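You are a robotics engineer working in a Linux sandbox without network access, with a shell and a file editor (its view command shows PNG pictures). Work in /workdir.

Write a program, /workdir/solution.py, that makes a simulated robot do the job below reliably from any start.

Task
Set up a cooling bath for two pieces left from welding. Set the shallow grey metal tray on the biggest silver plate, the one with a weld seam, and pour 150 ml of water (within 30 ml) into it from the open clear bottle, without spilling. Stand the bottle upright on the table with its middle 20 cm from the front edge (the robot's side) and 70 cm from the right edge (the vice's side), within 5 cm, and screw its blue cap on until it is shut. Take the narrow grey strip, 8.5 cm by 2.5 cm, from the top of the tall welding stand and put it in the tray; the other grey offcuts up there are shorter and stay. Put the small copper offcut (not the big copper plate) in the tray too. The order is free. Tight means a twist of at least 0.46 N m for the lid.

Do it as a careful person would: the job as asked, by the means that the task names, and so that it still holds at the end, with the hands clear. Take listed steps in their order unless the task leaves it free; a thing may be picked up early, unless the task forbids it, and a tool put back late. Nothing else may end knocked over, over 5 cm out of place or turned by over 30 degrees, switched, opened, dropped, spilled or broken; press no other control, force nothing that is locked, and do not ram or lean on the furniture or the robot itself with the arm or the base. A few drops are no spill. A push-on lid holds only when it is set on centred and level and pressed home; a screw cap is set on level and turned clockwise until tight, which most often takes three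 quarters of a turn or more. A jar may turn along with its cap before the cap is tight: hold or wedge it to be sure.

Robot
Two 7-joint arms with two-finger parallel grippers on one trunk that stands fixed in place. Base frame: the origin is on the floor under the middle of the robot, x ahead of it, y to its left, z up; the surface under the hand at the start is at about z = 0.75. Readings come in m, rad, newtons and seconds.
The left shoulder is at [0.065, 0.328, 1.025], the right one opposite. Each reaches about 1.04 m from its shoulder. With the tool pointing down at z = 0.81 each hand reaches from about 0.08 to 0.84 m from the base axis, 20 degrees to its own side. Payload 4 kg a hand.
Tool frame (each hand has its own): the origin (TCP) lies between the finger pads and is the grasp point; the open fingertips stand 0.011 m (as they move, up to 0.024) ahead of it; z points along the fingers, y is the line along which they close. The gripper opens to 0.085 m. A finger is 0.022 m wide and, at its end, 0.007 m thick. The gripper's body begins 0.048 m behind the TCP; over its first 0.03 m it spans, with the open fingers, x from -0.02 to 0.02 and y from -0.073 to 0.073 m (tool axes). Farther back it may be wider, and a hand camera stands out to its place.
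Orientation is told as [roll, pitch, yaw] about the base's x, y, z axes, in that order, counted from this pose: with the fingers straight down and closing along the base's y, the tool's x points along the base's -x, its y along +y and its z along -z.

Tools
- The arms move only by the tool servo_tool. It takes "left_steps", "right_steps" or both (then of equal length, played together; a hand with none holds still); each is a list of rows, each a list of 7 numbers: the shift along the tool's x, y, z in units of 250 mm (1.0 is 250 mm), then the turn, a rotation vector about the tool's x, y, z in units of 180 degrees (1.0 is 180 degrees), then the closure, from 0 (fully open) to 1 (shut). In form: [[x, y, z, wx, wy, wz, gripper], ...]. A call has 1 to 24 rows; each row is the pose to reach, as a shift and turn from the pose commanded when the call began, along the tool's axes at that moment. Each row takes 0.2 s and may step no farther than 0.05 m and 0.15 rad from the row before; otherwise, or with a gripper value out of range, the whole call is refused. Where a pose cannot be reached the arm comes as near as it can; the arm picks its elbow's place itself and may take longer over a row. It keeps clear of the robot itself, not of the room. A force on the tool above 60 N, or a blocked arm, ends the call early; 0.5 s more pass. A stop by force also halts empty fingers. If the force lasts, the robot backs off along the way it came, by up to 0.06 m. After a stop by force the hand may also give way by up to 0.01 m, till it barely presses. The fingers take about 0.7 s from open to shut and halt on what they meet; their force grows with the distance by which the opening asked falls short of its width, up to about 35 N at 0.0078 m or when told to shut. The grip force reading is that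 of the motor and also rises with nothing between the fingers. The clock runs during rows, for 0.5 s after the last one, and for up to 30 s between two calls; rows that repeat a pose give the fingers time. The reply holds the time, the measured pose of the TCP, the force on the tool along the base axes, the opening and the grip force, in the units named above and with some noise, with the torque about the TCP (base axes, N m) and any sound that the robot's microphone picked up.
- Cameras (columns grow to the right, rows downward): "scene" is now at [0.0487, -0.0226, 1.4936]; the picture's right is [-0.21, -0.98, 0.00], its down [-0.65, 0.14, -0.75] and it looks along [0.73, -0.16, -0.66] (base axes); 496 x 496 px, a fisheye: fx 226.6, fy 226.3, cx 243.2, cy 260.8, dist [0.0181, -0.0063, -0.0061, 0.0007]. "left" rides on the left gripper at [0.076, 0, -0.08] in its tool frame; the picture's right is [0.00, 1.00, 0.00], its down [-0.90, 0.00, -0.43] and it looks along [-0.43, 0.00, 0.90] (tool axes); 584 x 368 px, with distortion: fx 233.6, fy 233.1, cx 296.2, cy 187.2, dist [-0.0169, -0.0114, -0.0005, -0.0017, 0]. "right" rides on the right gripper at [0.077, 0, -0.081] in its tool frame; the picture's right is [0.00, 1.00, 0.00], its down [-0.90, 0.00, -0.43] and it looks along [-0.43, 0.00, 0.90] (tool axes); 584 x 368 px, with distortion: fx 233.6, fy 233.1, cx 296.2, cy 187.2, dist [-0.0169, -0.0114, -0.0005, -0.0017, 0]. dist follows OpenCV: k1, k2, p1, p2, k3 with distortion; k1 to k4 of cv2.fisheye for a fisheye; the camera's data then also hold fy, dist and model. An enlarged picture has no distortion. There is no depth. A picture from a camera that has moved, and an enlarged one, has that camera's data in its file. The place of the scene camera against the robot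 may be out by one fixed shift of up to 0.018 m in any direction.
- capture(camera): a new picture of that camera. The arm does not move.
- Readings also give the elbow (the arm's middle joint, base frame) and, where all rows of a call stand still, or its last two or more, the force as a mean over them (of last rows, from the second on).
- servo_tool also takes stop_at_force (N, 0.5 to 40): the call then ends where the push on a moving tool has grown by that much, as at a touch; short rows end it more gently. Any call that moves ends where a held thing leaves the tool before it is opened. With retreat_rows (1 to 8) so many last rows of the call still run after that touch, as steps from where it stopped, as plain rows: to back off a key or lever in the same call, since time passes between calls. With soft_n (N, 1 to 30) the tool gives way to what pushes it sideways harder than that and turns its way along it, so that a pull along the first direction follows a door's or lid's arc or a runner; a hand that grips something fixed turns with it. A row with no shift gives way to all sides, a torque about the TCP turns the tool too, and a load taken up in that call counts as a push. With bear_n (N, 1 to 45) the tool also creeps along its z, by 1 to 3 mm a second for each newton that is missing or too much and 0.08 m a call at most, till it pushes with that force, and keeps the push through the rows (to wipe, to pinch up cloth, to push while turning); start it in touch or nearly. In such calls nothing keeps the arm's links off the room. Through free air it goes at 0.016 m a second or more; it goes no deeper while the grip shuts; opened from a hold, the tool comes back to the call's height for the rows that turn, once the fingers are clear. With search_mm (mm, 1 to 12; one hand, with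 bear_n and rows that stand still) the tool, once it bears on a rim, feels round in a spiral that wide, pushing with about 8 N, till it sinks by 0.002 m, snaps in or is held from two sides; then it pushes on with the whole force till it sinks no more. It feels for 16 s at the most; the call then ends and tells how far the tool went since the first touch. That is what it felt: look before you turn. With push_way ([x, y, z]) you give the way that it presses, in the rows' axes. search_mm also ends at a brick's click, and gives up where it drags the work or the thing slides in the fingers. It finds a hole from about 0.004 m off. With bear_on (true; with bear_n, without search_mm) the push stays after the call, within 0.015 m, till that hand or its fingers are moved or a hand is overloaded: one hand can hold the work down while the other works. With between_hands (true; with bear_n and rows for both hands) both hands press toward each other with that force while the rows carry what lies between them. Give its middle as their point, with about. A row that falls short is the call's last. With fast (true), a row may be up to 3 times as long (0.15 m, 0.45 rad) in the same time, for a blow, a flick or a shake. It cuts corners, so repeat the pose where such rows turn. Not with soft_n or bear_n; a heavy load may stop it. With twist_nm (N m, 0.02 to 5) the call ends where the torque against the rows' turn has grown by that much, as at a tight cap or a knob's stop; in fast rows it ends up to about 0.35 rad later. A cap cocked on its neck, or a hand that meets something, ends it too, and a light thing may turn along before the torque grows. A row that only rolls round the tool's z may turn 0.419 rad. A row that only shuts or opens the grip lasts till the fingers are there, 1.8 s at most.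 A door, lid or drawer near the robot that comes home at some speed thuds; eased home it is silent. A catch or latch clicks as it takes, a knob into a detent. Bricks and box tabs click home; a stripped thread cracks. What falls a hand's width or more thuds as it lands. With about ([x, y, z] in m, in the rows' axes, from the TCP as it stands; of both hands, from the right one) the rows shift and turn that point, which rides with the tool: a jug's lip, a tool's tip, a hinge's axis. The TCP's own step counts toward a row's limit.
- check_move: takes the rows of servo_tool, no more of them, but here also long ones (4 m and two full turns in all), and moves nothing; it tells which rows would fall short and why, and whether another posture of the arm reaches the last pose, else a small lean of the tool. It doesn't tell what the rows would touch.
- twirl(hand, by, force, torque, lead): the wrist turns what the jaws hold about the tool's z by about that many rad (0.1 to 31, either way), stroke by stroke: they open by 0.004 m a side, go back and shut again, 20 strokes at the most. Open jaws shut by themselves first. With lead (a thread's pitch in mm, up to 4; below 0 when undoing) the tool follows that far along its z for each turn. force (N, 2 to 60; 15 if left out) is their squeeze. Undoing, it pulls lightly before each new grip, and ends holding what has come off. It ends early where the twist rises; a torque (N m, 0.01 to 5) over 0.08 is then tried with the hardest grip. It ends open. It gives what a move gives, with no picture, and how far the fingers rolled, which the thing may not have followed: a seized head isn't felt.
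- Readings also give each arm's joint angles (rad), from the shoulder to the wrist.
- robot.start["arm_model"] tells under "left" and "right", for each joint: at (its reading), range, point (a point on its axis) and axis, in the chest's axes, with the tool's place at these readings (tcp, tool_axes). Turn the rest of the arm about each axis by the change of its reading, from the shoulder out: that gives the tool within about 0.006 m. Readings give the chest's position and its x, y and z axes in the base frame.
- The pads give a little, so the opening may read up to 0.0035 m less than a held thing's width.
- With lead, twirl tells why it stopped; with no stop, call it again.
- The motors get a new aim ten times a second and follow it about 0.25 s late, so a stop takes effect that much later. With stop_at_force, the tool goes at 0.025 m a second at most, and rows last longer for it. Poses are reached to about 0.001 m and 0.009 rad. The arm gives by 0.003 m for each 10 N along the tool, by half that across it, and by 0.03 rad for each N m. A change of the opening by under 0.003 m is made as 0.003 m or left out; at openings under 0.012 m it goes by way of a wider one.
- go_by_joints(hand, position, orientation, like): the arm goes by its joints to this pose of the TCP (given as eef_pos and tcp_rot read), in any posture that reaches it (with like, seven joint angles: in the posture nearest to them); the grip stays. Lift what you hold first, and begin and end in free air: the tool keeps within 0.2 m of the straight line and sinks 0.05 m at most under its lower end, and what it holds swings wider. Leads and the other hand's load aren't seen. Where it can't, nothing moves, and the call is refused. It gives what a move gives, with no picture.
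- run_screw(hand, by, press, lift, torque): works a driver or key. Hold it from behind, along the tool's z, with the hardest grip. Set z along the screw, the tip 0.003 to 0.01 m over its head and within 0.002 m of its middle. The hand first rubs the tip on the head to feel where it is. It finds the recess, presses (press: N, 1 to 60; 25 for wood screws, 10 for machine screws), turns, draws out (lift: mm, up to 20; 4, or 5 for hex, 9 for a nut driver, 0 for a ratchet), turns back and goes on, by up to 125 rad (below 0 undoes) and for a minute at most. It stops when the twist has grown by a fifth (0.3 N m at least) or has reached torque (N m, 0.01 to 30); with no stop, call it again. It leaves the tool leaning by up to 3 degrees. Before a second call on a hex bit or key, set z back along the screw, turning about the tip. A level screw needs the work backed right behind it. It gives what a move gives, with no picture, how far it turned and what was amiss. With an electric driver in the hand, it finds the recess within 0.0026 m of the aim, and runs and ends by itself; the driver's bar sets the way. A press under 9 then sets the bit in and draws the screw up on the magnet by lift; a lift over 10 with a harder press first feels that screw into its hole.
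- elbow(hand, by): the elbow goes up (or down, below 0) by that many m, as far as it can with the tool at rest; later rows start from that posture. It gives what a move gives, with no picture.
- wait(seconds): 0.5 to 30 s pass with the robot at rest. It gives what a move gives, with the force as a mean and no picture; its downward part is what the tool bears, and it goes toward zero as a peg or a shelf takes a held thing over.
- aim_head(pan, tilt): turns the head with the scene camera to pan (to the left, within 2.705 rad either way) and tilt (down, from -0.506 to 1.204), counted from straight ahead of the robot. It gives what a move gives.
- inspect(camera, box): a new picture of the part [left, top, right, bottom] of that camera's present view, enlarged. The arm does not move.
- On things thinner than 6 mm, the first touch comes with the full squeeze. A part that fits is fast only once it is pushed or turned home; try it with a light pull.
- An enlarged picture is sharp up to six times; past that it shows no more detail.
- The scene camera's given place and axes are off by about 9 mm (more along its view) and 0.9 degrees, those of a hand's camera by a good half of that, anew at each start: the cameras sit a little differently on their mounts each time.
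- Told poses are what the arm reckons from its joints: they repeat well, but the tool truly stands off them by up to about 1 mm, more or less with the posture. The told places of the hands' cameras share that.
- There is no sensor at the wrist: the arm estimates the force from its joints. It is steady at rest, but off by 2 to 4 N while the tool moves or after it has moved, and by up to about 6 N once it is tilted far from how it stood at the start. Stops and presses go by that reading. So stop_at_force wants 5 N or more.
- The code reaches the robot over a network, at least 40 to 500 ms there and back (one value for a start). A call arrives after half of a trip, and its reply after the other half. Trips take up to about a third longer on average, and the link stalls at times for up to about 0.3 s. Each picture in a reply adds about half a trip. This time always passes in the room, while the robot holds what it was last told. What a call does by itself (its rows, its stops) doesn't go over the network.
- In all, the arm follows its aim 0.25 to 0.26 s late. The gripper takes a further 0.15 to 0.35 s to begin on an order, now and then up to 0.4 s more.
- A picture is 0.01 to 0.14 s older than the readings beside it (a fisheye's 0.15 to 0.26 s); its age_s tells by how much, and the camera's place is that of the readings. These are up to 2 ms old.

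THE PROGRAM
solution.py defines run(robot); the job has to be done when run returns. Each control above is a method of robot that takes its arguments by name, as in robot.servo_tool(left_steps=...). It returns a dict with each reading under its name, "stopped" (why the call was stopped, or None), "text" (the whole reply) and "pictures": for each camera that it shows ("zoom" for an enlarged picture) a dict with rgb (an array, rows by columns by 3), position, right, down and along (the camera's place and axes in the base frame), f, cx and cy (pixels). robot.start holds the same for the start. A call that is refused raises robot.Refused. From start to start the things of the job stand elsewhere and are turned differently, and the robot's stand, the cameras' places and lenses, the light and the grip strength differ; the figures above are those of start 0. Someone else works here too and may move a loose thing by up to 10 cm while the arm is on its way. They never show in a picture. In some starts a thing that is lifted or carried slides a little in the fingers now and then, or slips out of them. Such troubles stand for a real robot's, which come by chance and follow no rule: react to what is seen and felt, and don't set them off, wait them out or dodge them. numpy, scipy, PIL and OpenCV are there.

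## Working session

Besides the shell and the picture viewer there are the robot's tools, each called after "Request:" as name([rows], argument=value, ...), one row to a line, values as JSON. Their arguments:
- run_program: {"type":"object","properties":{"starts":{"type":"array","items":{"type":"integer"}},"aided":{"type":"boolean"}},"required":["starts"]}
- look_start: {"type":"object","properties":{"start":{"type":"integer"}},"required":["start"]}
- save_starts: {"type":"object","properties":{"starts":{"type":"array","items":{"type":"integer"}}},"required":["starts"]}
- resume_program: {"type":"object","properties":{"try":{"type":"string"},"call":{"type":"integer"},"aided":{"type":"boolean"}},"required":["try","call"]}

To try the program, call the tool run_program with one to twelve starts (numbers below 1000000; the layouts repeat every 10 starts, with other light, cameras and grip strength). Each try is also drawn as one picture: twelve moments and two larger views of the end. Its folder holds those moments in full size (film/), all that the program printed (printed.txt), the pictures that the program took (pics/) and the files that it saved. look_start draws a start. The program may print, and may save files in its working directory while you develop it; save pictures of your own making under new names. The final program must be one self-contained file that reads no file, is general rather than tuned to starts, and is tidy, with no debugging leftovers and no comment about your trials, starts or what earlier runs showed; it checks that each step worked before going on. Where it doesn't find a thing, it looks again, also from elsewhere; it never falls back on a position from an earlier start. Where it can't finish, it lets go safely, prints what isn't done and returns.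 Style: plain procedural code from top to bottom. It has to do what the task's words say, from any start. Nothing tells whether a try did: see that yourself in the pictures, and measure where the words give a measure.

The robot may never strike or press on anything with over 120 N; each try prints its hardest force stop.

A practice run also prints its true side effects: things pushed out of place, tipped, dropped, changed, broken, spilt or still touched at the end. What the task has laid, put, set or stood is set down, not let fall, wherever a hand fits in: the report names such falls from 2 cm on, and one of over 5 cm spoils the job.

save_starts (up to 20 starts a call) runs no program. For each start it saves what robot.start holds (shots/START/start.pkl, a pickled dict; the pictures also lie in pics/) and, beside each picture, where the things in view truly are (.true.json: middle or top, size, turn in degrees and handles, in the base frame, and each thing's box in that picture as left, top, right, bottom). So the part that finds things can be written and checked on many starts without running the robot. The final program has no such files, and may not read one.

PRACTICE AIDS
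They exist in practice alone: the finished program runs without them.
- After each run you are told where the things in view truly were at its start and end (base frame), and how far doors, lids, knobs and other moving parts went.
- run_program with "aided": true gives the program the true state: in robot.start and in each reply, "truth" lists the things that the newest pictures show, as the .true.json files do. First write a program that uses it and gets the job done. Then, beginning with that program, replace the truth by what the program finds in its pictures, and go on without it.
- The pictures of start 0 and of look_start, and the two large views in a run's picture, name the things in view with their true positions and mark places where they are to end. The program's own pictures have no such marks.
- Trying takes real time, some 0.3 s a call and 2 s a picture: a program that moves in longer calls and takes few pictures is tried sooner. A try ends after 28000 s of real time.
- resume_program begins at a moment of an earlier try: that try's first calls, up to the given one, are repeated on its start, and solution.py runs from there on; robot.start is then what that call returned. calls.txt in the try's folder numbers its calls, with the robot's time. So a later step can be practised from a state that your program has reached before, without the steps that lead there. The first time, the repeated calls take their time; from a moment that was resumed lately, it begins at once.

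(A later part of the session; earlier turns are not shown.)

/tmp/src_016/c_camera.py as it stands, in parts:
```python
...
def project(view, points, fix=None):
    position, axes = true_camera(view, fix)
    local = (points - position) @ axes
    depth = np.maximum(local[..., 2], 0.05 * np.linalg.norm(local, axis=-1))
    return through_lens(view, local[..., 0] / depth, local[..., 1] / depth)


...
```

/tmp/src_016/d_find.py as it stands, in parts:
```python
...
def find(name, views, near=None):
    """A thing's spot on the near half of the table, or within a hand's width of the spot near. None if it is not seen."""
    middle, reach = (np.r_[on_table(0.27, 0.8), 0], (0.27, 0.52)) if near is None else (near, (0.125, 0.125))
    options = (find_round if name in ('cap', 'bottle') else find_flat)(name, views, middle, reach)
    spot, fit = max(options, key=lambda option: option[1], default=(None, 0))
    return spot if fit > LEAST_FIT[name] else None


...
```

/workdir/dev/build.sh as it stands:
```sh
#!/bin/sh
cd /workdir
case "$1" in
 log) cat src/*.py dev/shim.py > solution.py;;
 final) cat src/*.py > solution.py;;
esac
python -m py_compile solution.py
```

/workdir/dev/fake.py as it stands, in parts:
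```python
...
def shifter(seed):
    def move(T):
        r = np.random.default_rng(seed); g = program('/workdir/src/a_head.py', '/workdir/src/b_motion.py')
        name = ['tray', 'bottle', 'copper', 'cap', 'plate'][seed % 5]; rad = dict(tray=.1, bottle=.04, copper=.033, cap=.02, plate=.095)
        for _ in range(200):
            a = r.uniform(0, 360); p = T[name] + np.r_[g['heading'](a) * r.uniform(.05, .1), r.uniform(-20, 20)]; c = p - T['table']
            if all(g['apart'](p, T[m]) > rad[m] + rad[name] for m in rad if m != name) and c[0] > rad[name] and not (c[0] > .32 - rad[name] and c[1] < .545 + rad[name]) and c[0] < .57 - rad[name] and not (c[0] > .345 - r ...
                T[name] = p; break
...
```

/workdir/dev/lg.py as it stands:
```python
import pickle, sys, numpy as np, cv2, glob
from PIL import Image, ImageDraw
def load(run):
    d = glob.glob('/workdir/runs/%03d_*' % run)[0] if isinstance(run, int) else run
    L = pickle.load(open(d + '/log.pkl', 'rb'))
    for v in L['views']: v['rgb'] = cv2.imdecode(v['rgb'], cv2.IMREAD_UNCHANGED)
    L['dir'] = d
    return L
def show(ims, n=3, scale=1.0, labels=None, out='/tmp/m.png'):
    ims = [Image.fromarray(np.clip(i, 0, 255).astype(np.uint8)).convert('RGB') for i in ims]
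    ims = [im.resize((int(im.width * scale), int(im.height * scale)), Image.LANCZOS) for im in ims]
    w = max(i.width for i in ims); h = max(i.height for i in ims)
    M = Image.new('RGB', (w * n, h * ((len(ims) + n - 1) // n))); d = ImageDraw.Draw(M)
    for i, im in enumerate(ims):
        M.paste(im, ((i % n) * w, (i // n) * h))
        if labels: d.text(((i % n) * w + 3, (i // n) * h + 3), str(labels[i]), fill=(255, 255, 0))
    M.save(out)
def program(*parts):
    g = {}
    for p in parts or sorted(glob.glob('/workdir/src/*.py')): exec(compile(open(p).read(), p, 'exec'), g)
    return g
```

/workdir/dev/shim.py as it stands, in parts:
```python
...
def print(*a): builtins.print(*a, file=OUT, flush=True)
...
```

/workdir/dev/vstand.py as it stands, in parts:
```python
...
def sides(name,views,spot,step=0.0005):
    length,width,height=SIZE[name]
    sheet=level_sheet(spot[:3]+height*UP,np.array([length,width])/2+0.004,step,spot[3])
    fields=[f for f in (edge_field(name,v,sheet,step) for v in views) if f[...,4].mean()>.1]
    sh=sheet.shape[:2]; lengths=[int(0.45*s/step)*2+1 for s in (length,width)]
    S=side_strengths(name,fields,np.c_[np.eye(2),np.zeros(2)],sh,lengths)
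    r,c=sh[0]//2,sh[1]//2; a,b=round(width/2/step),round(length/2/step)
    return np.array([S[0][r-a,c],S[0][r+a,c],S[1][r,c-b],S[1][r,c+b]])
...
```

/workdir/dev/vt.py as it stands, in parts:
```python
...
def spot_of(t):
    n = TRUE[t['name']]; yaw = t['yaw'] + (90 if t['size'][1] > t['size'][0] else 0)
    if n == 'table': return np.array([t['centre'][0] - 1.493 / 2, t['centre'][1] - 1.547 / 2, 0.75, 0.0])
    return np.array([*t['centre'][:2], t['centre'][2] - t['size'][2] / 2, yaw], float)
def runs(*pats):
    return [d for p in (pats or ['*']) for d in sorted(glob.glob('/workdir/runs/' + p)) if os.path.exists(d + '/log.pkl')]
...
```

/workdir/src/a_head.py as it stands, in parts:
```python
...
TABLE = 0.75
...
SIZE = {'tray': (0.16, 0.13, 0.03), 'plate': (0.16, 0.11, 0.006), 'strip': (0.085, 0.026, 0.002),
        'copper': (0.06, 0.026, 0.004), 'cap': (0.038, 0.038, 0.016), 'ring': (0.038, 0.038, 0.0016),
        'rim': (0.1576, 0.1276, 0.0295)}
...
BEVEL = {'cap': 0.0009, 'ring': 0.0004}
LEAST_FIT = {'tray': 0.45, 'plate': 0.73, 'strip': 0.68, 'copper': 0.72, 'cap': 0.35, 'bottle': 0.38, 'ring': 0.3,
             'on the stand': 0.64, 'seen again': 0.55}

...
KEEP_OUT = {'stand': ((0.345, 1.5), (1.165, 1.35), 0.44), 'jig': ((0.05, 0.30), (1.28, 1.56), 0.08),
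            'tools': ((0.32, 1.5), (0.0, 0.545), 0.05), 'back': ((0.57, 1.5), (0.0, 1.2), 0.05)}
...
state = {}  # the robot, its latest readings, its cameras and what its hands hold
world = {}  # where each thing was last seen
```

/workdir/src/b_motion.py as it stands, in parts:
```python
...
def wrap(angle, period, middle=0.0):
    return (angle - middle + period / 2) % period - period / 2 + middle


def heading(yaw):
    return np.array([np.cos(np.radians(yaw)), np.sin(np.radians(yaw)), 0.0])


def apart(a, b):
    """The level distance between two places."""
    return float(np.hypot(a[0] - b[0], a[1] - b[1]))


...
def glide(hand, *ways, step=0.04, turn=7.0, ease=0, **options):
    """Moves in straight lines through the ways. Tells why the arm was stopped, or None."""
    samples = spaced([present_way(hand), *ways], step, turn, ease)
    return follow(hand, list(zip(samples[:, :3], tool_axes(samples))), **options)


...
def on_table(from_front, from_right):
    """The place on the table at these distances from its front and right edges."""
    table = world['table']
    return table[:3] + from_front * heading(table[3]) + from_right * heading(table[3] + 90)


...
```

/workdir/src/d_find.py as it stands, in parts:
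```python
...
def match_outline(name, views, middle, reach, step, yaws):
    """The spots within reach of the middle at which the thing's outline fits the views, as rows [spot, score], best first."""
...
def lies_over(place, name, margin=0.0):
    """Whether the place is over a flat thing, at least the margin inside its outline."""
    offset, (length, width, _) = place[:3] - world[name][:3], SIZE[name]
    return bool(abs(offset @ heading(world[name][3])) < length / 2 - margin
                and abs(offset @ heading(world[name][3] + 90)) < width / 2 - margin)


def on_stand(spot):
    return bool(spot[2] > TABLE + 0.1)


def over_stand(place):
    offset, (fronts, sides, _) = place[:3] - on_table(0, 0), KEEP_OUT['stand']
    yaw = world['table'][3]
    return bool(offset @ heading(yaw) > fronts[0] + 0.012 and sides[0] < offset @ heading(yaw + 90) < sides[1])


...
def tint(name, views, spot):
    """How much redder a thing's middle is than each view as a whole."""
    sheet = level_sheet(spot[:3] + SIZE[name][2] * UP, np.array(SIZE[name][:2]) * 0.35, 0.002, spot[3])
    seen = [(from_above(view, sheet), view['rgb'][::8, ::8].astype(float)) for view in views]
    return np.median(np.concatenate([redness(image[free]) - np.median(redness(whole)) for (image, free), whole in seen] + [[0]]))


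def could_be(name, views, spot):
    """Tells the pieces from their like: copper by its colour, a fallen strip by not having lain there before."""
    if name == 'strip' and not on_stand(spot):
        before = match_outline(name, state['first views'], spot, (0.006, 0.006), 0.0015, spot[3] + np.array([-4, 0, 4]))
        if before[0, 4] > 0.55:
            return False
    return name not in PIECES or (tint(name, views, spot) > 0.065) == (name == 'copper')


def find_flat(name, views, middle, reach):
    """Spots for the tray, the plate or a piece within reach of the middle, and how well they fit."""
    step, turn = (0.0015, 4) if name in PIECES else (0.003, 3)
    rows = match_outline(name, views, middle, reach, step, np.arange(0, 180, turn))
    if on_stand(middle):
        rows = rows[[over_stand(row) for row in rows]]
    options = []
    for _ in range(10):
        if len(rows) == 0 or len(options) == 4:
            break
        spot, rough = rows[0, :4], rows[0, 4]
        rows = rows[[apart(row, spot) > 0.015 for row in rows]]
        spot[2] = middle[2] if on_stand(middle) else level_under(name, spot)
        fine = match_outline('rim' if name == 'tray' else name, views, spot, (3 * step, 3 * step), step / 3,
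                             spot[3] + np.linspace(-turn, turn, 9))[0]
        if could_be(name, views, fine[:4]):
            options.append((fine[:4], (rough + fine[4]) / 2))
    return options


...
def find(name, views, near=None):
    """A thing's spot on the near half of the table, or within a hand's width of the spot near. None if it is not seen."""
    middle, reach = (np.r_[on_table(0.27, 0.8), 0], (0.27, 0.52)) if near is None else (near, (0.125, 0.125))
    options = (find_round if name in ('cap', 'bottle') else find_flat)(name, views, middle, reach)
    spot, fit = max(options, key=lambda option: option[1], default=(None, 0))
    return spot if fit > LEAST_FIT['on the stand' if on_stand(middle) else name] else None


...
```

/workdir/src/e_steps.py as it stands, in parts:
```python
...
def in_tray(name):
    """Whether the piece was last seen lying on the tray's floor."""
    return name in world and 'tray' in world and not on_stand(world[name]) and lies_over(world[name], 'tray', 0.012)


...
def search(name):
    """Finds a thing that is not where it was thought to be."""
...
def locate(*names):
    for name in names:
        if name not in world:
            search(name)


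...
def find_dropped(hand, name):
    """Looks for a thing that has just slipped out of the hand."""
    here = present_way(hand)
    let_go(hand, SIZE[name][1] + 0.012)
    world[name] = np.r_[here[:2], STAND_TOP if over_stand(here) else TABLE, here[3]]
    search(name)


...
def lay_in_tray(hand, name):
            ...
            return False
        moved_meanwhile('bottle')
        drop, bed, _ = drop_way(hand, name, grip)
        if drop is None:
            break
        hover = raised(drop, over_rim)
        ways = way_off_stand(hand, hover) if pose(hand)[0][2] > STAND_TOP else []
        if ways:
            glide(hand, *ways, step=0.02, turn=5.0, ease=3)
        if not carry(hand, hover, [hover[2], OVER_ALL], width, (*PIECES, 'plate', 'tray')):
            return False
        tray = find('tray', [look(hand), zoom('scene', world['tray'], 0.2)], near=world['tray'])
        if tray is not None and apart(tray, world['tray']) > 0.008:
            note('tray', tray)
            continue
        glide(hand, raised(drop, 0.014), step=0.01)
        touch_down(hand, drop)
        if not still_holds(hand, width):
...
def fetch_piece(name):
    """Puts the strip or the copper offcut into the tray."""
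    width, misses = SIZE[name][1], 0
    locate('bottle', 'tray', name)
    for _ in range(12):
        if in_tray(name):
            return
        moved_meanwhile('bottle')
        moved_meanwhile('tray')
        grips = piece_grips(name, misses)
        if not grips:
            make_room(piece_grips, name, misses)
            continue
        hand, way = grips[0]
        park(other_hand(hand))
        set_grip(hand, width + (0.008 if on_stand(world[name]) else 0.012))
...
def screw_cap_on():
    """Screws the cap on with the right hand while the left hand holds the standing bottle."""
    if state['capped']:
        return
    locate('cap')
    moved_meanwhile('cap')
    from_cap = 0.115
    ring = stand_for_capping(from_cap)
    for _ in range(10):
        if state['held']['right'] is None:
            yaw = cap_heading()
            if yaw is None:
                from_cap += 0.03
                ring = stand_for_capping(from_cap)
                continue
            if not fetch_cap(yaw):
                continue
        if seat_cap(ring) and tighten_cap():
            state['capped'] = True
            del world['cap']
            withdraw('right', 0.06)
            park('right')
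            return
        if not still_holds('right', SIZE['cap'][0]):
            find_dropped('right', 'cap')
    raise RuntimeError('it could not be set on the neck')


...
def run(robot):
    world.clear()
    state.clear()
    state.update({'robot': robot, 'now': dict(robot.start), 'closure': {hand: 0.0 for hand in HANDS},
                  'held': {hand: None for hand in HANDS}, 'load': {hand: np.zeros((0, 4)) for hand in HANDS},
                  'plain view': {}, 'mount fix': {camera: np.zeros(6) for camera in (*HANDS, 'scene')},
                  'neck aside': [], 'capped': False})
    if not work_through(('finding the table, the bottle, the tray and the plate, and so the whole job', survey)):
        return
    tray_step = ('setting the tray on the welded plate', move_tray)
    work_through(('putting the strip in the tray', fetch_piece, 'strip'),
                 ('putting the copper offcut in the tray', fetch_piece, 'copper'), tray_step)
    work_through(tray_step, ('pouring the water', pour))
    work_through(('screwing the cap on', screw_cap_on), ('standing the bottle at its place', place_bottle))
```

```bash
cd /workdir; python - <<'EOF'
import re
p='src/d_find.py'; s=open(p).read()
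s=s.replace('''def over_stand(place):
    offset, (fronts, sides, _) = place[:3] - on_table(0, 0), KEEP_OUT['stand']
    yaw = world['table'][3]
    return bool(offset @ heading(yaw) > fronts[0] + 0.012 and sides[0] < offset @ heading(yaw + 90) < sides[1])
''','''def over_part(place, part):
    """Whether the place is over one of the parts of the table that the hands keep out of."""
    offset, (fronts, sides, _) = place[:3] - on_table(0, 0), KEEP_OUT[part]
    yaw = world['table'][3]
    return bool(offset @ heading(yaw) > fronts[0] + 0.012 and sides[0] < offset @ heading(yaw + 90) < sides[1])
''')
s=s.replace("if before[0, 4] > 0.55:","if before[0, 4] > 0.44:")
s=s.replace('''    if on_stand(middle):
        rows = rows[[over_stand(row) for row in rows]]
''','''    if on_stand(middle):
        rows = rows[[over_part(row, 'stand') for row in rows]]
    elif name == 'strip':
        rows = rows[[not (over_part(row, 'tools') or over_part(row, 'back')) for row in rows]]
''')
s=s.replace("    for _ in range(10):\n        if len(rows) == 0","    for _ in range(14):\n        if len(rows) == 0")
open(p,'w').write(s)
p='src/e_steps.py'; s=open(p).read()
s=s.replace("STAND_TOP if over_stand(here) else TABLE","STAND_TOP if over_part(here, 'stand') else TABLE")
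s=s.replace("glide(hand, *ways, step=0.02, turn=5.0, ease=3)\n        if not carry","glide(hand, *ways, step=0.03, turn=6.0, ease=3)\n        if not carry")
s=s.replace('''    width, misses = SIZE[name][1], 0
    locate('bottle', 'tray', name)
''','''    width, misses = SIZE[name][1], 0
    if name in state['tried'] and name in world and not in_tray(name):
        search(name)
    state['tried'].add(name)
    locate('bottle', 'tray', name)
''')
s=s.replace("'neck aside': [], 'capped': False})","'neck aside': [], 'capped': False, 'tried': set()})")
open(p,'w').write(s)
EOF
grep -n "over_stand" src/* dev/*; export OMP_NUM_THREADS=1; time python dev/replay.py strip '024*' -v
```

```text
024_start50 #5s/ll 0.76(0.57) e2.2 #8s/ll 0.75(0.54) e1.7 #10s/ssl 0.68(0.48) e2.9 #11s/ssl 0.72(0.54) e2.8 #14s/ll 0.66(0.56) e120.6 #16s/ssl 0.83(0.42) e2.6 #19s/ll 0.84(0.59) e0.3 #22s/ll 0.92(0.62) e0.7
024_start51 #5s/ll 0.80(0.57) e2.1 #8s/ll 0.77(0.54) e1.6 #10s/ssl 0.40(0.39) e299.7 #11s/ssl 0.83(0.52) e1.9 #14s/rr 0.85(0.53) e2.0 #17s/rr 0.87(0.65) e2.7
024_start52 #5s/ll 0.81(0.57) e1.7 #8s/ll 0.80(0.58) e1.5 #10s/ssl 0.66(0.56) e4.1 #11s/ssl 0.65(0.56) e2.8 #12s/ssl 0.53(0.52) e146.7 #13s/ssl 0.55(0.54) e2.8
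024_start53 #5s/ll 0.79(0.58) e1.9 #8s/ll 0.81(0.58) e2.1 #10s/ssl 0.91(0.42) e1.7 #13s/rr 0.89(0.51) e2.9 #16s/ssl 0.92(0.65) e1.7
024_start54 #5s/ll 0.80(0.57) e2.5 #8s/ll 0.74(0.51) e2.1 #10s/ssl 0.41(0.41) e335.4 #11s/ssl 0.87(0.55) e1.3 #14s/ll 0.89(0.61) e0.7 #17s/ll 0.87(0.63) e0.5
024_start55 #5s/ll 0.79(0.55) e0.8 #8s/ll 0.76(0.58) e0.7 #10s/ssl 0.91(0.48) e0.3 #13s/ll 0.93(0.53) e1.9 #16s/ll 0.90(0.64) e1.8
024_start56 #5s/ll 0.79(0.56) e1.4 #8s/ll 0.79(0.55) e1.9 #10s/ssl 0.52(0.50) e242.8 #11s/ssl 0.84(0.54) e1.6 #14s/ll 0.73(0.54) e1.2 #17s/ll 0.93(0.61) e1.0
024_start57 #5s/ll 0.77(0.57) e1.9 #8s/ll 0.78(0.52) e2.4 #10s/ssl 0.91(0.52) e1.0 #13s/ll 0.91(0.55) e2.1 #16s/ll 0.88(0.66) e1.9
024_start58 #5s/ll 0.79(0.57) e1.9 #8s/ll 0.81(0.53) e2.3 #10s/ssl 0.40(0.40) e428.6 #11s/ssl 0.84(0.00) e1.7 #14s/ll 0.79(0.49) e0.5 #15s/ssr 0.79(0.51) e2.0 #18s/ll 0.74(0.50) e1.5 #21s/ll 0.85(0.65) e1.0
024_start59 #5s/ll 0.78(0.58) e2.1 #8s/ll 0.74(0.53) e2.1 #10s/ssl 0.76(0.43) e2.7 #13s/ll 0.78(0.57) e1.8 #16s/ll 0.85(0.66) e0.7
real	1m39.214s
user	1m43.488s
sys	0m2.252s
```

```bash
cd /workdir; export OMP_NUM_THREADS=1; cat > /tmp/s2.py <<'EOF'
import sys; sys.path.insert(0,'/workdir/dev')
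from vt import *
for d in runs('024*'):
    L=load(d); state['first views']=L['views'][:13]
    for k,f in enumerate(L['finds']):
        if f['name']!='strip' or f['near'] is None or on_stand(f['near']) or len(f['views'])>2: continue
        world.clear(); world.update(f['world']); state['mount fix']=f['fix']; views=[L['views'][i] for i in f['views']]; s=spot_of(views[-1]['truth']['strip'])
        o=sorted(find_flat('strip',views,f['near'],(0.125,0.125)),key=lambda o:-o[1])
        t=world['tray']
        rel=lambda p:(1000*(p[:3]-t[:3])@heading(t[3]),1000*(p[:3]-t[:3])@heading(t[3]+90),wrap(p[3]-t[3],180))
        print(d[-2:],k,' '.join('%s%.2f@%d,%d,%d'%('T' if apart(p,s)<.008 else 'r',fit,*rel(p)) for p,fit in o if fit>.55),'true@%d,%d,%d'%rel(s),flush=True)
EOF
python /tmp/s2.py; grep -n -B12 -A8 "find#14 " runs/024_start50/log.txt | sed -e 's/ q \[[^]]*\]//' | cut -c1-170
```

```text
50 14 r0.66@52,11,-75 r0.56@121,39,24 r0.55@186,68,24 r0.55@108,60,27 true@163,57,24
50 19 T0.84@150,55,28 r0.59@79,2,75 r0.56@45,1,-64 true@150,55,28
50 22 T0.92@0,21,0 r0.62@33,21,0 r0.58@-126,20,77 r0.56@-57,-17,87 true@0,21,0
51 14 T0.85@109,84,77 true@108,86,77
51 17 T0.87@29,0,-88 r0.65@29,25,-89 r0.56@61,13,-88 true@28,2,-89
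53 13 T0.89@151,-136,-53 true@152,-139,-53
54 14 T0.89@-43,-142,31 r0.61@-33,-101,-58 true@-42,-142,31
54 17 T0.87@0,21,0 r0.63@-30,47,1 r0.57@-26,21,0 true@0,22,0
55 13 T0.93@-67,-114,-56 true@-69,-113,-56
55 16 T0.90@28,0,89 r0.64@28,26,89 true@26,1,89
56 14 T0.73@-75,-107,55 true@-74,-108,55
56 17 T0.93@27,0,89 r0.61@27,-27,-89 r0.57@-1,52,11 true@28,0,-89
57 13 T0.91@-161,-4,66 r0.55@-154,12,66 true@-161,-7,66
57 16 T0.88@27,0,-89 r0.66@27,19,89 r0.60@27,-28,-89 true@27,-2,89
58 14 T0.79@-199,106,71 true@-200,107,71
58 18 T0.74@-200,103,84 true@-201,103,84
58 21 T0.85@28,0,-88 r0.65@27,22,-88 true@27,0,-88
59 13 T0.78@-173,-59,41 r0.57@-200,-163,-13 true@-171,-59,41
59 16 T0.85@27,0,-89 r0.66@27,23,-89 r0.56@59,20,-88 true@28,1,-89
55-47 112.3 servo l 1 [0.48, 0.1855, 0.8866] [23.2 30. ] w 0.038 Fz 0.3 ez 1.4059  
56->> search ['strip']
57-48 115.4 servo l 11 [0.3591, 0.4013, 1.1381] [0.1 0.3] w 0.038 Fz 1.0 ez 1.4449  
58->> search_table ['strip']
59-51 117.5 servo l 6 [0.4387, 0.2137, 1.0584] [-35.   -0.3] w 0.038 Fz 1.2 ez 1.4329  
60-   find#10 strip [('s', 20), ('s', 21), ('l', 22), ('l', 23)] None  cpu 1.4
61-54 121.7 servo l 6 [0.3609, 0.3994, 1.141] [-0.4  0.2] w 0.038 Fz 0.0 ez 1.4449  
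62-   find#11 strip [('s', 20), ('s', 21), ('l', 22)] [0.4891, 0.145, 0.75, 52.0] err mm [-1.9  2.   0. ] yaw 0.0 cpu 7.5
63-   find#12 bottle [('s', 24)] [0.355, -0.186, 0.75, 0.0] err mm [-1.  2.  0.] yaw 0.0 cpu 0.0
64-   find#13 tray [('s', 25)] [0.3723, 0.017, 0.75, 27.75] err mm [-1.7  2.   0. ] yaw 0.8 cpu 0.3
65-57 131.3 servo l 1 [0.3613, 0.4003, 1.141] [-0.4  0.2] w 0.038 Fz -0.3 ez 1.4449  
66-58 134.9 servo l 14 [0.4758, 0.1276, 0.8511] [52.1 30. ] w 0.038 Fz 0.9 ez 1.3478  
67:   find#14 strip [('l', 26), ('l', 27)] None  cpu 0.8
68-61 137.0 servo l 2 [0.488, 0.1423, 0.8114] [51.5 29.8] w 0.038 Fz 1.3 ez 1.3261  
69-62 138.8 servo l 6 [0.4892, 0.1411, 0.7821] [50.5 30.2] w 0.038 Fz 1.9 ez 1.307  
70->> touch_down ['left']
71-63 140.7 servo l 11 [0.4895, 0.1412, 0.7749] [50.9 30. ] w 0.038 Fz 2.4 ez 1.301 stopped in row 7 (left hand): the force on the tool changed by as much as w 
72-<< touch_down -0.0018
73-64 141.5 servo l 1 [0.4894, 0.1412, 0.7749] [50.9 30. ] w 0.038 Fz 1.7 ez 1.301  
74-65 143.0 servo l 1 [0.4892, 0.1411, 0.776] [50.9 30.1] w 0.026 Fz 3.8 ez 1.302  
75->> lay_in_tray ['left', 'strip']
```

```bash
cd /workdir; export OMP_NUM_THREADS=1; cat dev/lg.py | head -40; python - <<'EOF'
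import sys; sys.path.insert(0,'/workdir/dev')
from vt import *
L=load('/workdir/runs/024_start50'); state['first views']=L['views'][:13]
f=L['finds'][14]; world.clear(); world.update(f['world']); state['mount fix']=f['fix']
views=[L['views'][i] for i in f['views']]
o=sorted(find_flat('strip',views,f['near'],(0.125,0.125)),key=lambda o:-o[1])
ims=[]
for v in views:
    im=v['rgb'].copy()
    for p,fit in o:
        c=np.array([p[:3]+a*.0425*heading(p[3])+b*.013*heading(p[3]+90) for a,b in ((1,1),(1,-1),(-1,-1),(-1,1))])
        cv2.polylines(im,[project(v,c).astype(np.int32)],True,(255,0,0) if fit>.6 else (0,255,0),1)
    ims.append(im); ims.append(v['rgb'])
h=max(i.shape[0] for i in ims); w=max(i.shape[1] for i in ims)
ims=[cv2.resize(i,(w,h)) for i in ims]
cv2.imwrite('/tmp/m.png',np.vstack([np.hstack(ims[:2]),np.hstack(ims[2:])])[...,::-1])
print(o, f['near'])
print(match_outline('strip', views, f['near'], (0.0045, 0.0045), 0.0005, f['near'][3] + np.linspace(-4, 4, 9))[0])
EOF
```

```text
import pickle, sys, numpy as np, cv2, glob
from PIL import Image, ImageDraw
def load(run):
    d = glob.glob('/workdir/runs/%03d_*' % run)[0] if isinstance(run, int) else run
    L = pickle.load(open(d + '/log.pkl', 'rb'))
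    for v in L['views']: v['rgb'] = cv2.imdecode(v['rgb'], cv2.IMREAD_UNCHANGED)
    L['dir'] = d
    return L
def show(ims, n=3, scale=1.0, labels=None, out='/tmp/m.png'):
    ims = [Image.fromarray(np.clip(i, 0, 255).astype(np.uint8)).convert('RGB') for i in ims]
    ims = [im.resize((int(im.width * scale), int(im.height * scale)), Image.LANCZOS) for im in ims]
    w = max(i.width for i in ims); h = max(i.height for i in ims)
    M = Image.new('RGB', (w * n, h * ((len(ims) + n - 1) // n))); d = ImageDraw.Draw(M)
    for i, im in enumerate(ims):
        M.paste(im, ((i % n) * w, (i // n) * h))
        if labels: d.text(((i % n) * w + 3, (i // n) * h + 3), str(labels[i]), fill=(255, 255, 0))
    M.save(out)
def program(*parts):
    g = {}
    for p in parts or sorted(glob.glob('/workdir/src/*.py')): exec(compile(open(p).read(), p, 'exec'), g)
    return g
[(array([4.13974792e-01, 5.02465888e-02, 7.53000000e-01, 1.32000000e+02]), np.float64(0.6556541323661804)), (array([ 0.46232016,  0.10751183,  0.75      , 52.        ]), np.float64(0.5560572445392609)), (array([ 0.5057243 ,  0.16306659,  0.75      , 52.        ]), np.float64(0.5541898012161255)), (array([ 0.44055724,  0.12040401,  0.75      , 55.        ]), np.float64(0.5518825054168701))] [ 0.48906457  0.14499165  0.75       52.        ]
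[ 0.49061886  0.14373301  0.75       51.          0.55553609]
```

View /tmp/m.png

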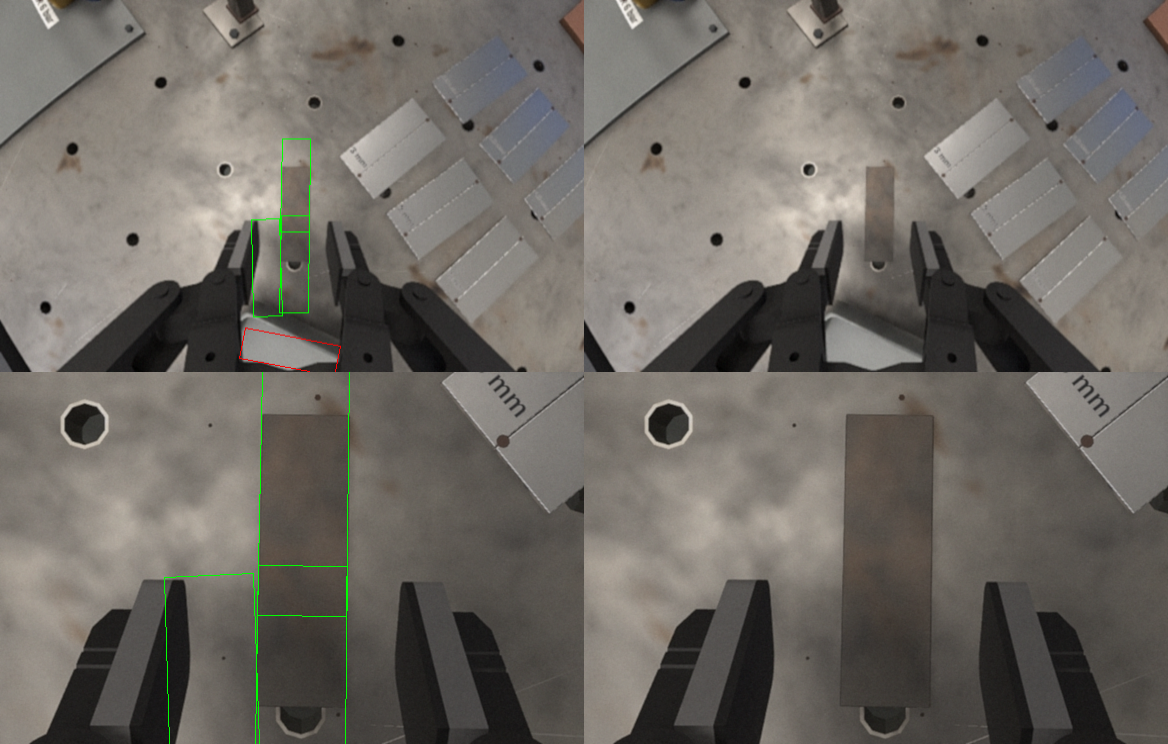

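```bash
cd /workdir; export OMP_NUM_THREADS=1; python - <<'EOF'
import sys; sys.path.insert(0,'/workdir/dev')
from vt import *
T={'strip':[], 'copper':[]}
for d in runs('019*','020*','024*'):
    L=load(d); state['first views']=L['views'][:13]
    for k,f in enumerate(L['finds']):
        if f['name'] not in T: continue
        world.clear(); world.update(f['world']); state['mount fix']=f['fix']; views=[L['views'][i] for i in f['views']]
        t=views[-1]['truth'].get(f['name'])
        if not t: continue
        s=spot_of(t)
        if f['spot'] is not None and apart(f['spot'],s)<.008: s=f['spot']
        T[f['name']].append((round(float(tint(f['name'],views,s)),3),d[-12:],k,'stand' if on_stand(s) else 'table', f['spot'] is not None))
print(sorted(T['strip'])[-14:]); print(sorted(T['copper'])[:10])
EOF
```

```text
[(0.034, '/024_start56', 17, 'table', True), (0.037, '/019_start44', 11, 'table', True), (0.037, '/019_start47', 11, 'table', True), (0.037, '/020_start14', 11, 'table', True), (0.037, '/020_start15', 11, 'table', True), (0.037, '/020_start17', 11, 'table', True), (0.037, '/020_start19', 15, 'table', True), (0.037, '/024_start59', 16, 'table', True), (0.038, '/024_start57', 16, 'table', True), (0.04, '/019_start45', 11, 'table', True), (0.041, '/024_start58', 21, 'table', True), (0.042, '/019_start43', 11, 'table', True), (0.043, '/024_start55', 16, 'table', True), (0.044, '/024_start54', 17, 'table', True)]
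[(0.104, '/024_start58', 4, 'table', True), (0.105, '/020_start18', 4, 'table', True), (0.107, '/019_start48', 4, 'table', True), (0.114, '/024_start52', 4, 'table', True), (0.117, '/019_start42', 4, 'table', True), (0.119, '/020_start12', 4, 'table', True), (0.124, '/019_start47', 14, 'table', True), (0.125, '/024_start54', 4, 'table', True), (0.126, '/019_start40', 4, 'table', True), (0.126, '/019_start42', 19, 'table', True)]
```

```bash
cd /workdir; export OMP_NUM_THREADS=1; python - <<'EOF'
p='src/d_find.py'; s=open(p).read()
s=s.replace('''        if could_be(name, views, fine[:4]):
            options.append((fine[:4], (rough + fine[4]) / 2))
''','''        amid_walls = name == 'strip' and 'tray' in world and not on_stand(spot) and lies_over(spot, 'tray', -0.01)
        if could_be(name, views, fine[:4]):
            options.append((fine[:4], (rough + fine[4]) / 2 - 0.1 * amid_walls))
''')
s=s.replace('''    """Spots for the tray, the plate or a piece within reach of the middle, and how well they fit."""
''','''    """Spots for the tray, the plate or a piece within reach of the middle, and how well they fit.

    The tray's walls look somewhat like the strip, which has to show more clearly there.
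    """
''')
s=s.replace("LEAST_FIT['on the stand' if on_stand(middle) else name]","LEAST_FIT[name]")
s=s.replace("> 0.065) ==","> 0.074) ==")
open(p,'w').write(s)
p='src/a_head.py'; s=open(p).read()
s=s.replace("""LEAST_FIT = {'tray': 0.45, 'plate': 0.73, 'strip': 0.68, 'copper': 0.72, 'cap': 0.35, 'bottle': 0.38, 'ring': 0.3,
             'on the stand': 0.64, 'seen again': 0.55}""","""LEAST_FIT = {'tray': 0.45, 'plate': 0.73, 'strip': 0.64, 'copper': 0.72, 'cap': 0.35, 'bottle': 0.38, 'ring': 0.3,
             'seen again': 0.55}""")
open(p,'w').write(s)
EOF
(python dev/replay.py strip '019*' '018*' > /tmp/r1.txt &  python dev/replay.py strip '020*' '024*' > /tmp/r2.txt; wait); cat /tmp/r1.txt /tmp/r2.txt; python dev/fake.py 2>&1 | tail -15
```

```text
019_start40 #5s/ll 0.76(0.54) e3.1 #8s/ll 0.74(0.46) e3.5 #11s/ll 0.76(0.52) e1.6
019_start41 #5s/ll 0.79(0.58) e2.1 #8s/ll 0.78(0.47) e2.1 #11s/ll 0.80(0.56) e1.4
019_start42 #5s/ll 0.79(0.57) e1.9 #8s/ll 0.74(0.52) e1.9 #11s/ll 0.83(0.57) e0.2
019_start43 #5s/ll 0.80(0.55) e1.4 #8s/ll 0.78(0.57) e0.9 #11s/ll 0.82(0.58) e1.2
019_start44 #5s/ll 0.79(0.58) e1.2 #8s/ll 0.72(0.48) e1.9 #11s/ll 0.77(0.48) e1.1
019_start45 #5s/ll 0.81(0.58) e1.1 #8s/ll 0.80(0.48) e2.1 #11s/ll 0.79(0.52) e2.7
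019_start46 #5s/ll 0.80(0.57) e1.4 #8s/ll 0.77(0.45) e1.6 #11s/ll 0.82(0.54) e2.1
019_start47 #5s/ll 0.80(0.55) e3.4 #8s/ll 0.71(0.50) e2.8 #11s/ll 0.76(0.55) e1.0
019_start48 #5s/ll 0.78(0.58) e2.0 #8s/ll 0.79(0.47) e1.4 #11s/ll 0.78(0.57) e1.6
019_start49 #5s/ll 0.79(0.57) e0.6 #8s/ll 0.78(0.48) e1.0 #11s/ll 0.77(0.60) e1.2
018_start30 
018_start31 
018_start32 
018_start33 
018_start34 
018_start35 
018_start36 
018_start37 
018_start38 
018_start39 
020_start10 #5s/ll 0.78(0.58) e0.6 #8s/ll 0.76(0.48) e1.2 #11s/ll 0.81(0.44) e0.2
020_start11 #5s/ll 0.79(0.55) e1.4 #8s/ll 0.77(0.51) e1.7 #11s/ll 0.80(0.53) e0.8
020_start12 #5s/ll 0.78(0.55) e1.4 #8s/ll 0.78(0.47) e1.7 #11s/ll 0.83(0.57) e0.6
020_start13 #5s/ll 0.79(0.60) e0.8 #8s/ll 0.74(0.53) e1.3 #9s/ll 0.71(0.58) e1.5 #12s/ll 0.68(0.54) e1.5 #13s/ll 0.71(0.57) e1.9 #16s/ll 0.66(0.54) e1.4 #17s/ll 0.72(0.59) e2.0 #20s/ll 0.63(0.48) e0.5 #21s/ll 0.72(0.59) e2.0 #24s/ll 0.64(0.53) e1.5 #25s/ll 0.71(0.59) e1.4 #28s/ll 0.63(0.53) e1.0 #29s/ll 0.72(0.57) e2.0 #32s/ll 0.66(0.56) e1.5 #33s/ll 0.72(0.59) e1.5 #36s/ll 0.62(0.55) e0.9 #37s/ll 0.72(0.59) e1.9 #40s/ll 0.65(0.56) e1.2 #41s/ll 0.71(0.59) e1.9 #44s/ll 0.66(0.55) e1.0 #45s/ll 0.70(0.58) e1.9 #48s/ll 0.65(0.55) e0.9 #49s/ll 0.71(0.59) e1.9 #52s/ll 0.63(0.56) e1.3 #53s/ll 0.72(0.58) e1.9 #73s/ll 0.59(0.56) e0.9 #74s/ll 0.71(0.59) e2.0 #77s/ll 0.60(0.57) e1.1 #78s/ll 0.71(0.60) e1.9 #81s/ll 0.60(0.57) e0.9 #82s/ll 0.71(0.59) e1.9 #85s/ll 0.63(0.57) e1.1 #86s/ll 0.71(0.59) e1.9 #89s/ll 0.60(0.57) e1.1 #90s/ll 0.72(0.57) e1.9 #93s/ll 0.64(0.57) e0.8 #94s/ll 0.70(0.59) e1.9 #97s/ll 0.63(0.57) e0.9 #98s/ll 0.71(0.57) e1.9 #101s/ll 0.64(0.58) e1.1 #102s/ll 0.71(0.58) e1.9 #105s/ll 0.62(0.58) e1.1 #106s/ll 0.71(0.57) e1.9 #109s/ll 0.63(0.58) e1.1 #110s/ll 0.70(0.58) e1.9 #113s/ll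 0.62(0.56) e1.1 #114s/ll 0.71(0.57) e1.9 #117s/ll 0.62(0.57) e0.8 #118s/ll 0.71(0.60) e1.9 #121s/ll 0.64(0.56) e1.4 #122s/ll 0.71(0.59) e1.9 #125s/ll 0.59(0.57) e1.1 #126s/ll 0.70(0.59) e1.9 #129s/ll 0.63(0.57) e1.1 #130s/ll 0.69(0.55) e2.0 #133s/ll 0.64(0.58) e1.1 #134s/ll 0.72(0.59) e1.9 #137s/ll 0.63(0.58) e1.1 #138s/ll 0.71(0.59) e1.9 #141s/ll 0.63(0.57) e1.1 #142s/ll 0.71(0.57) e1.9 #145s/ll 0.62(0.57) e1.1 #146s/ll 0.70(0.59) e1.9 #149s/ll 0.65(0.57) e0.8 #150s/ll 0.72(0.58) e1.9 #153s/ll 0.65(0.57) e1.1 #154s/ll 0.71(0.59) e1.9 #157s/ll 0.63(0.57) e1.5 #158s/ll 0.71(0.58) e1.9 #161s/ll 0.62(0.56) e1.5 #162s/ll 0.69(0.58) e1.9 #165s/ll 0.61(0.57) e1.1 #166s/ll 0.70(0.59) e1.9
020_start14 #5s/ll 0.75(0.59) e1.5 #8s/ll 0.75(0.50) e1.7 #11s/ll 0.75(0.49) e0.7
020_start15 #5s/ll 0.78(0.59) e1.7 #8s/ll 0.75(0.49) e3.1 #11s/ll 0.79(0.58) e1.8
020_start16 #5s/ll 0.78(0.58) e1.5 #8s/ll 0.77(0.50) e2.0 #11s/ll 0.82(0.54) e2.1
020_start17 #5s/ll 0.77(0.59) e2.3 #8s/ll 0.77(0.55) e2.7 #11s/ll 0.78(0.58) e3.6
020_start18 #5s/ll 0.78(0.58) e1.5 #8s/ll 0.77(0.46) e1.9 #11s/ll 0.78(0.58) e1.0
020_start19 #5s/ll 0.78(0.56) e1.3 #8s/ll 0.75(0.49) e1.3 #9s/ll 0.77(0.59) e0.7 #12s/ll 0.78(0.46) e1.3 #15s/ll 0.75(0.59) e0.7
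024_start50 #5s/ll 0.76(0.57) e2.2 #8s/ll 0.75(0.54) e1.7 #10s/ssl 0.68(0.48) e2.9 #14s/ll 0.56(0.56) e45.6 #16s/ssl 0.83(0.42) e2.6 #19s/ll 0.84(0.51) e0.3 #22s/ll 0.82(0.58) e0.7
024_start51 #5s/ll 0.80(0.57) e2.1 #8s/ll 0.77(0.54) e1.6 #10s/ssl 0.40(0.39) e299.7 #14s/rr 0.85(0.53) e2.0 #17s/rr 0.77(0.55) e2.7
024_start52 #5s/ll 0.81(0.57) e1.7 #8s/ll 0.80(0.58) e1.5 #10s/ssl 0.66(0.56) e4.1 #12s/ssl 0.53(0.52) e146.7
024_start53 #5s/ll 0.79(0.58) e1.9 #8s/ll 0.81(0.58) e2.1 #10s/ssl 0.91(0.42) e1.7 #13s/rr 0.89(0.48) e2.9 #16s/ssl 0.82(0.55) e1.7
024_start54 #5s/ll 0.80(0.57) e2.5 #8s/ll 0.74(0.51) e2.1 #10s/ssl 0.41(0.41) e335.4 #14s/ll 0.89(0.61) e0.7 #17s/ll 0.77(0.53) e0.5
024_start55 #5s/ll 0.79(0.55) e0.8 #8s/ll 0.76(0.58) e0.7 #10s/ssl 0.91(0.48) e0.3 #13s/ll 0.93(0.53) e1.9 #16s/ll 0.80(0.54) e1.8
024_start56 #5s/ll 0.79(0.56) e1.4 #8s/ll 0.79(0.55) e1.9 #10s/ssl 0.52(0.50) e242.8 #14s/ll 0.73(0.54) e1.2 #17s/ll 0.83(0.51) e1.0
024_start57 #5s/ll 0.77(0.57) e1.9 #8s/ll 0.78(0.52) e2.4 #10s/ssl 0.91(0.52) e1.0 #13s/ll 0.91(0.55) e2.1 #16s/ll 0.78(0.56) e1.9
024_start58 #5s/ll 0.79(0.57) e1.9 #8s/ll 0.81(0.53) e2.3 #10s/ssl 0.40(0.40) e428.6 #14s/ll 0.79(0.49) e0.5 #15s/ssr 0.79(0.51) e2.0 #18s/ll 0.74(0.50) e1.5 #21s/ll 0.75(0.55) e1.0
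024_start59 #5s/ll 0.78(0.58) e2.1 #8s/ll 0.74(0.53) e2.1 #10s/ssl 0.76(0.43) e2.7 #13s/ll 0.78(0.57) e1.8 #16s/ll 0.75(0.56) e0.7
('plain', 0, None) True 135 calls 361 s cpu 2 ml 142 off 0.000 search s,lay_in_t l s,lay_in_t l c,set_tray r,stand_bo [] []
('plain', 1, None) True 134 calls 365 s cpu 2 ml 141 off 0.000 search s,lay_in_t l s,lay_in_t l c,set_tray r,stand_bo [] []
('plain', 2, None) True 135 calls 372 s cpu 3 ml 142 off 0.000 search s,lay_in_t l s,lay_in_t l c,set_tray r,stand_bo [] []
('plain', 3, None) True 133 calls 360 s cpu 4 ml 141 off 0.000 search s,lay_in_t l s,lay_in_t r c,set_tray r,stand_bo [] []
('plain', 4, None) True 135 calls 365 s cpu 2 ml 142 off 0.000 search s,lay_in_t l s,lay_in_t r c,set_tray r,stand_bo [] []
('plain', 5, None) True 132 calls 361 s cpu 4 ml 141 off 0.000 search s,lay_in_t l s,lay_in_t l c,set_tray r,stand_bo [] []
('plain', 6, None) True 133 calls 364 s cpu 4 ml 142 off 0.000 search s,lay_in_t l s,lay_in_t l c,set_tray r,stand_bo [] []
('plain', 7, None) True 134 calls 365 s cpu 2 ml 141 off 0.000 search s,lay_in_t l s,lay_in_t l c,set_tray r,stand_bo [] []
('plain', 8, None) True 133 calls 362 s cpu 2 ml 142 off 0.000 search s,lay_in_t l s,lay_in_t r c,set_tray r,stand_bo [] []
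('plain', 9, None) True 133 calls 366 s cpu 4 ml 141 off 0.000 search s,lay_in_t l s,lay_in_t l c,set_tray r,stand_bo [] []
bad 0 of 10
```

```bash
cd /workdir; sh dev/build.sh final; wc solution.py; cp solution.py /tmp/final_v1.py
```

```text
 1796 10316 82608 solution.py
```

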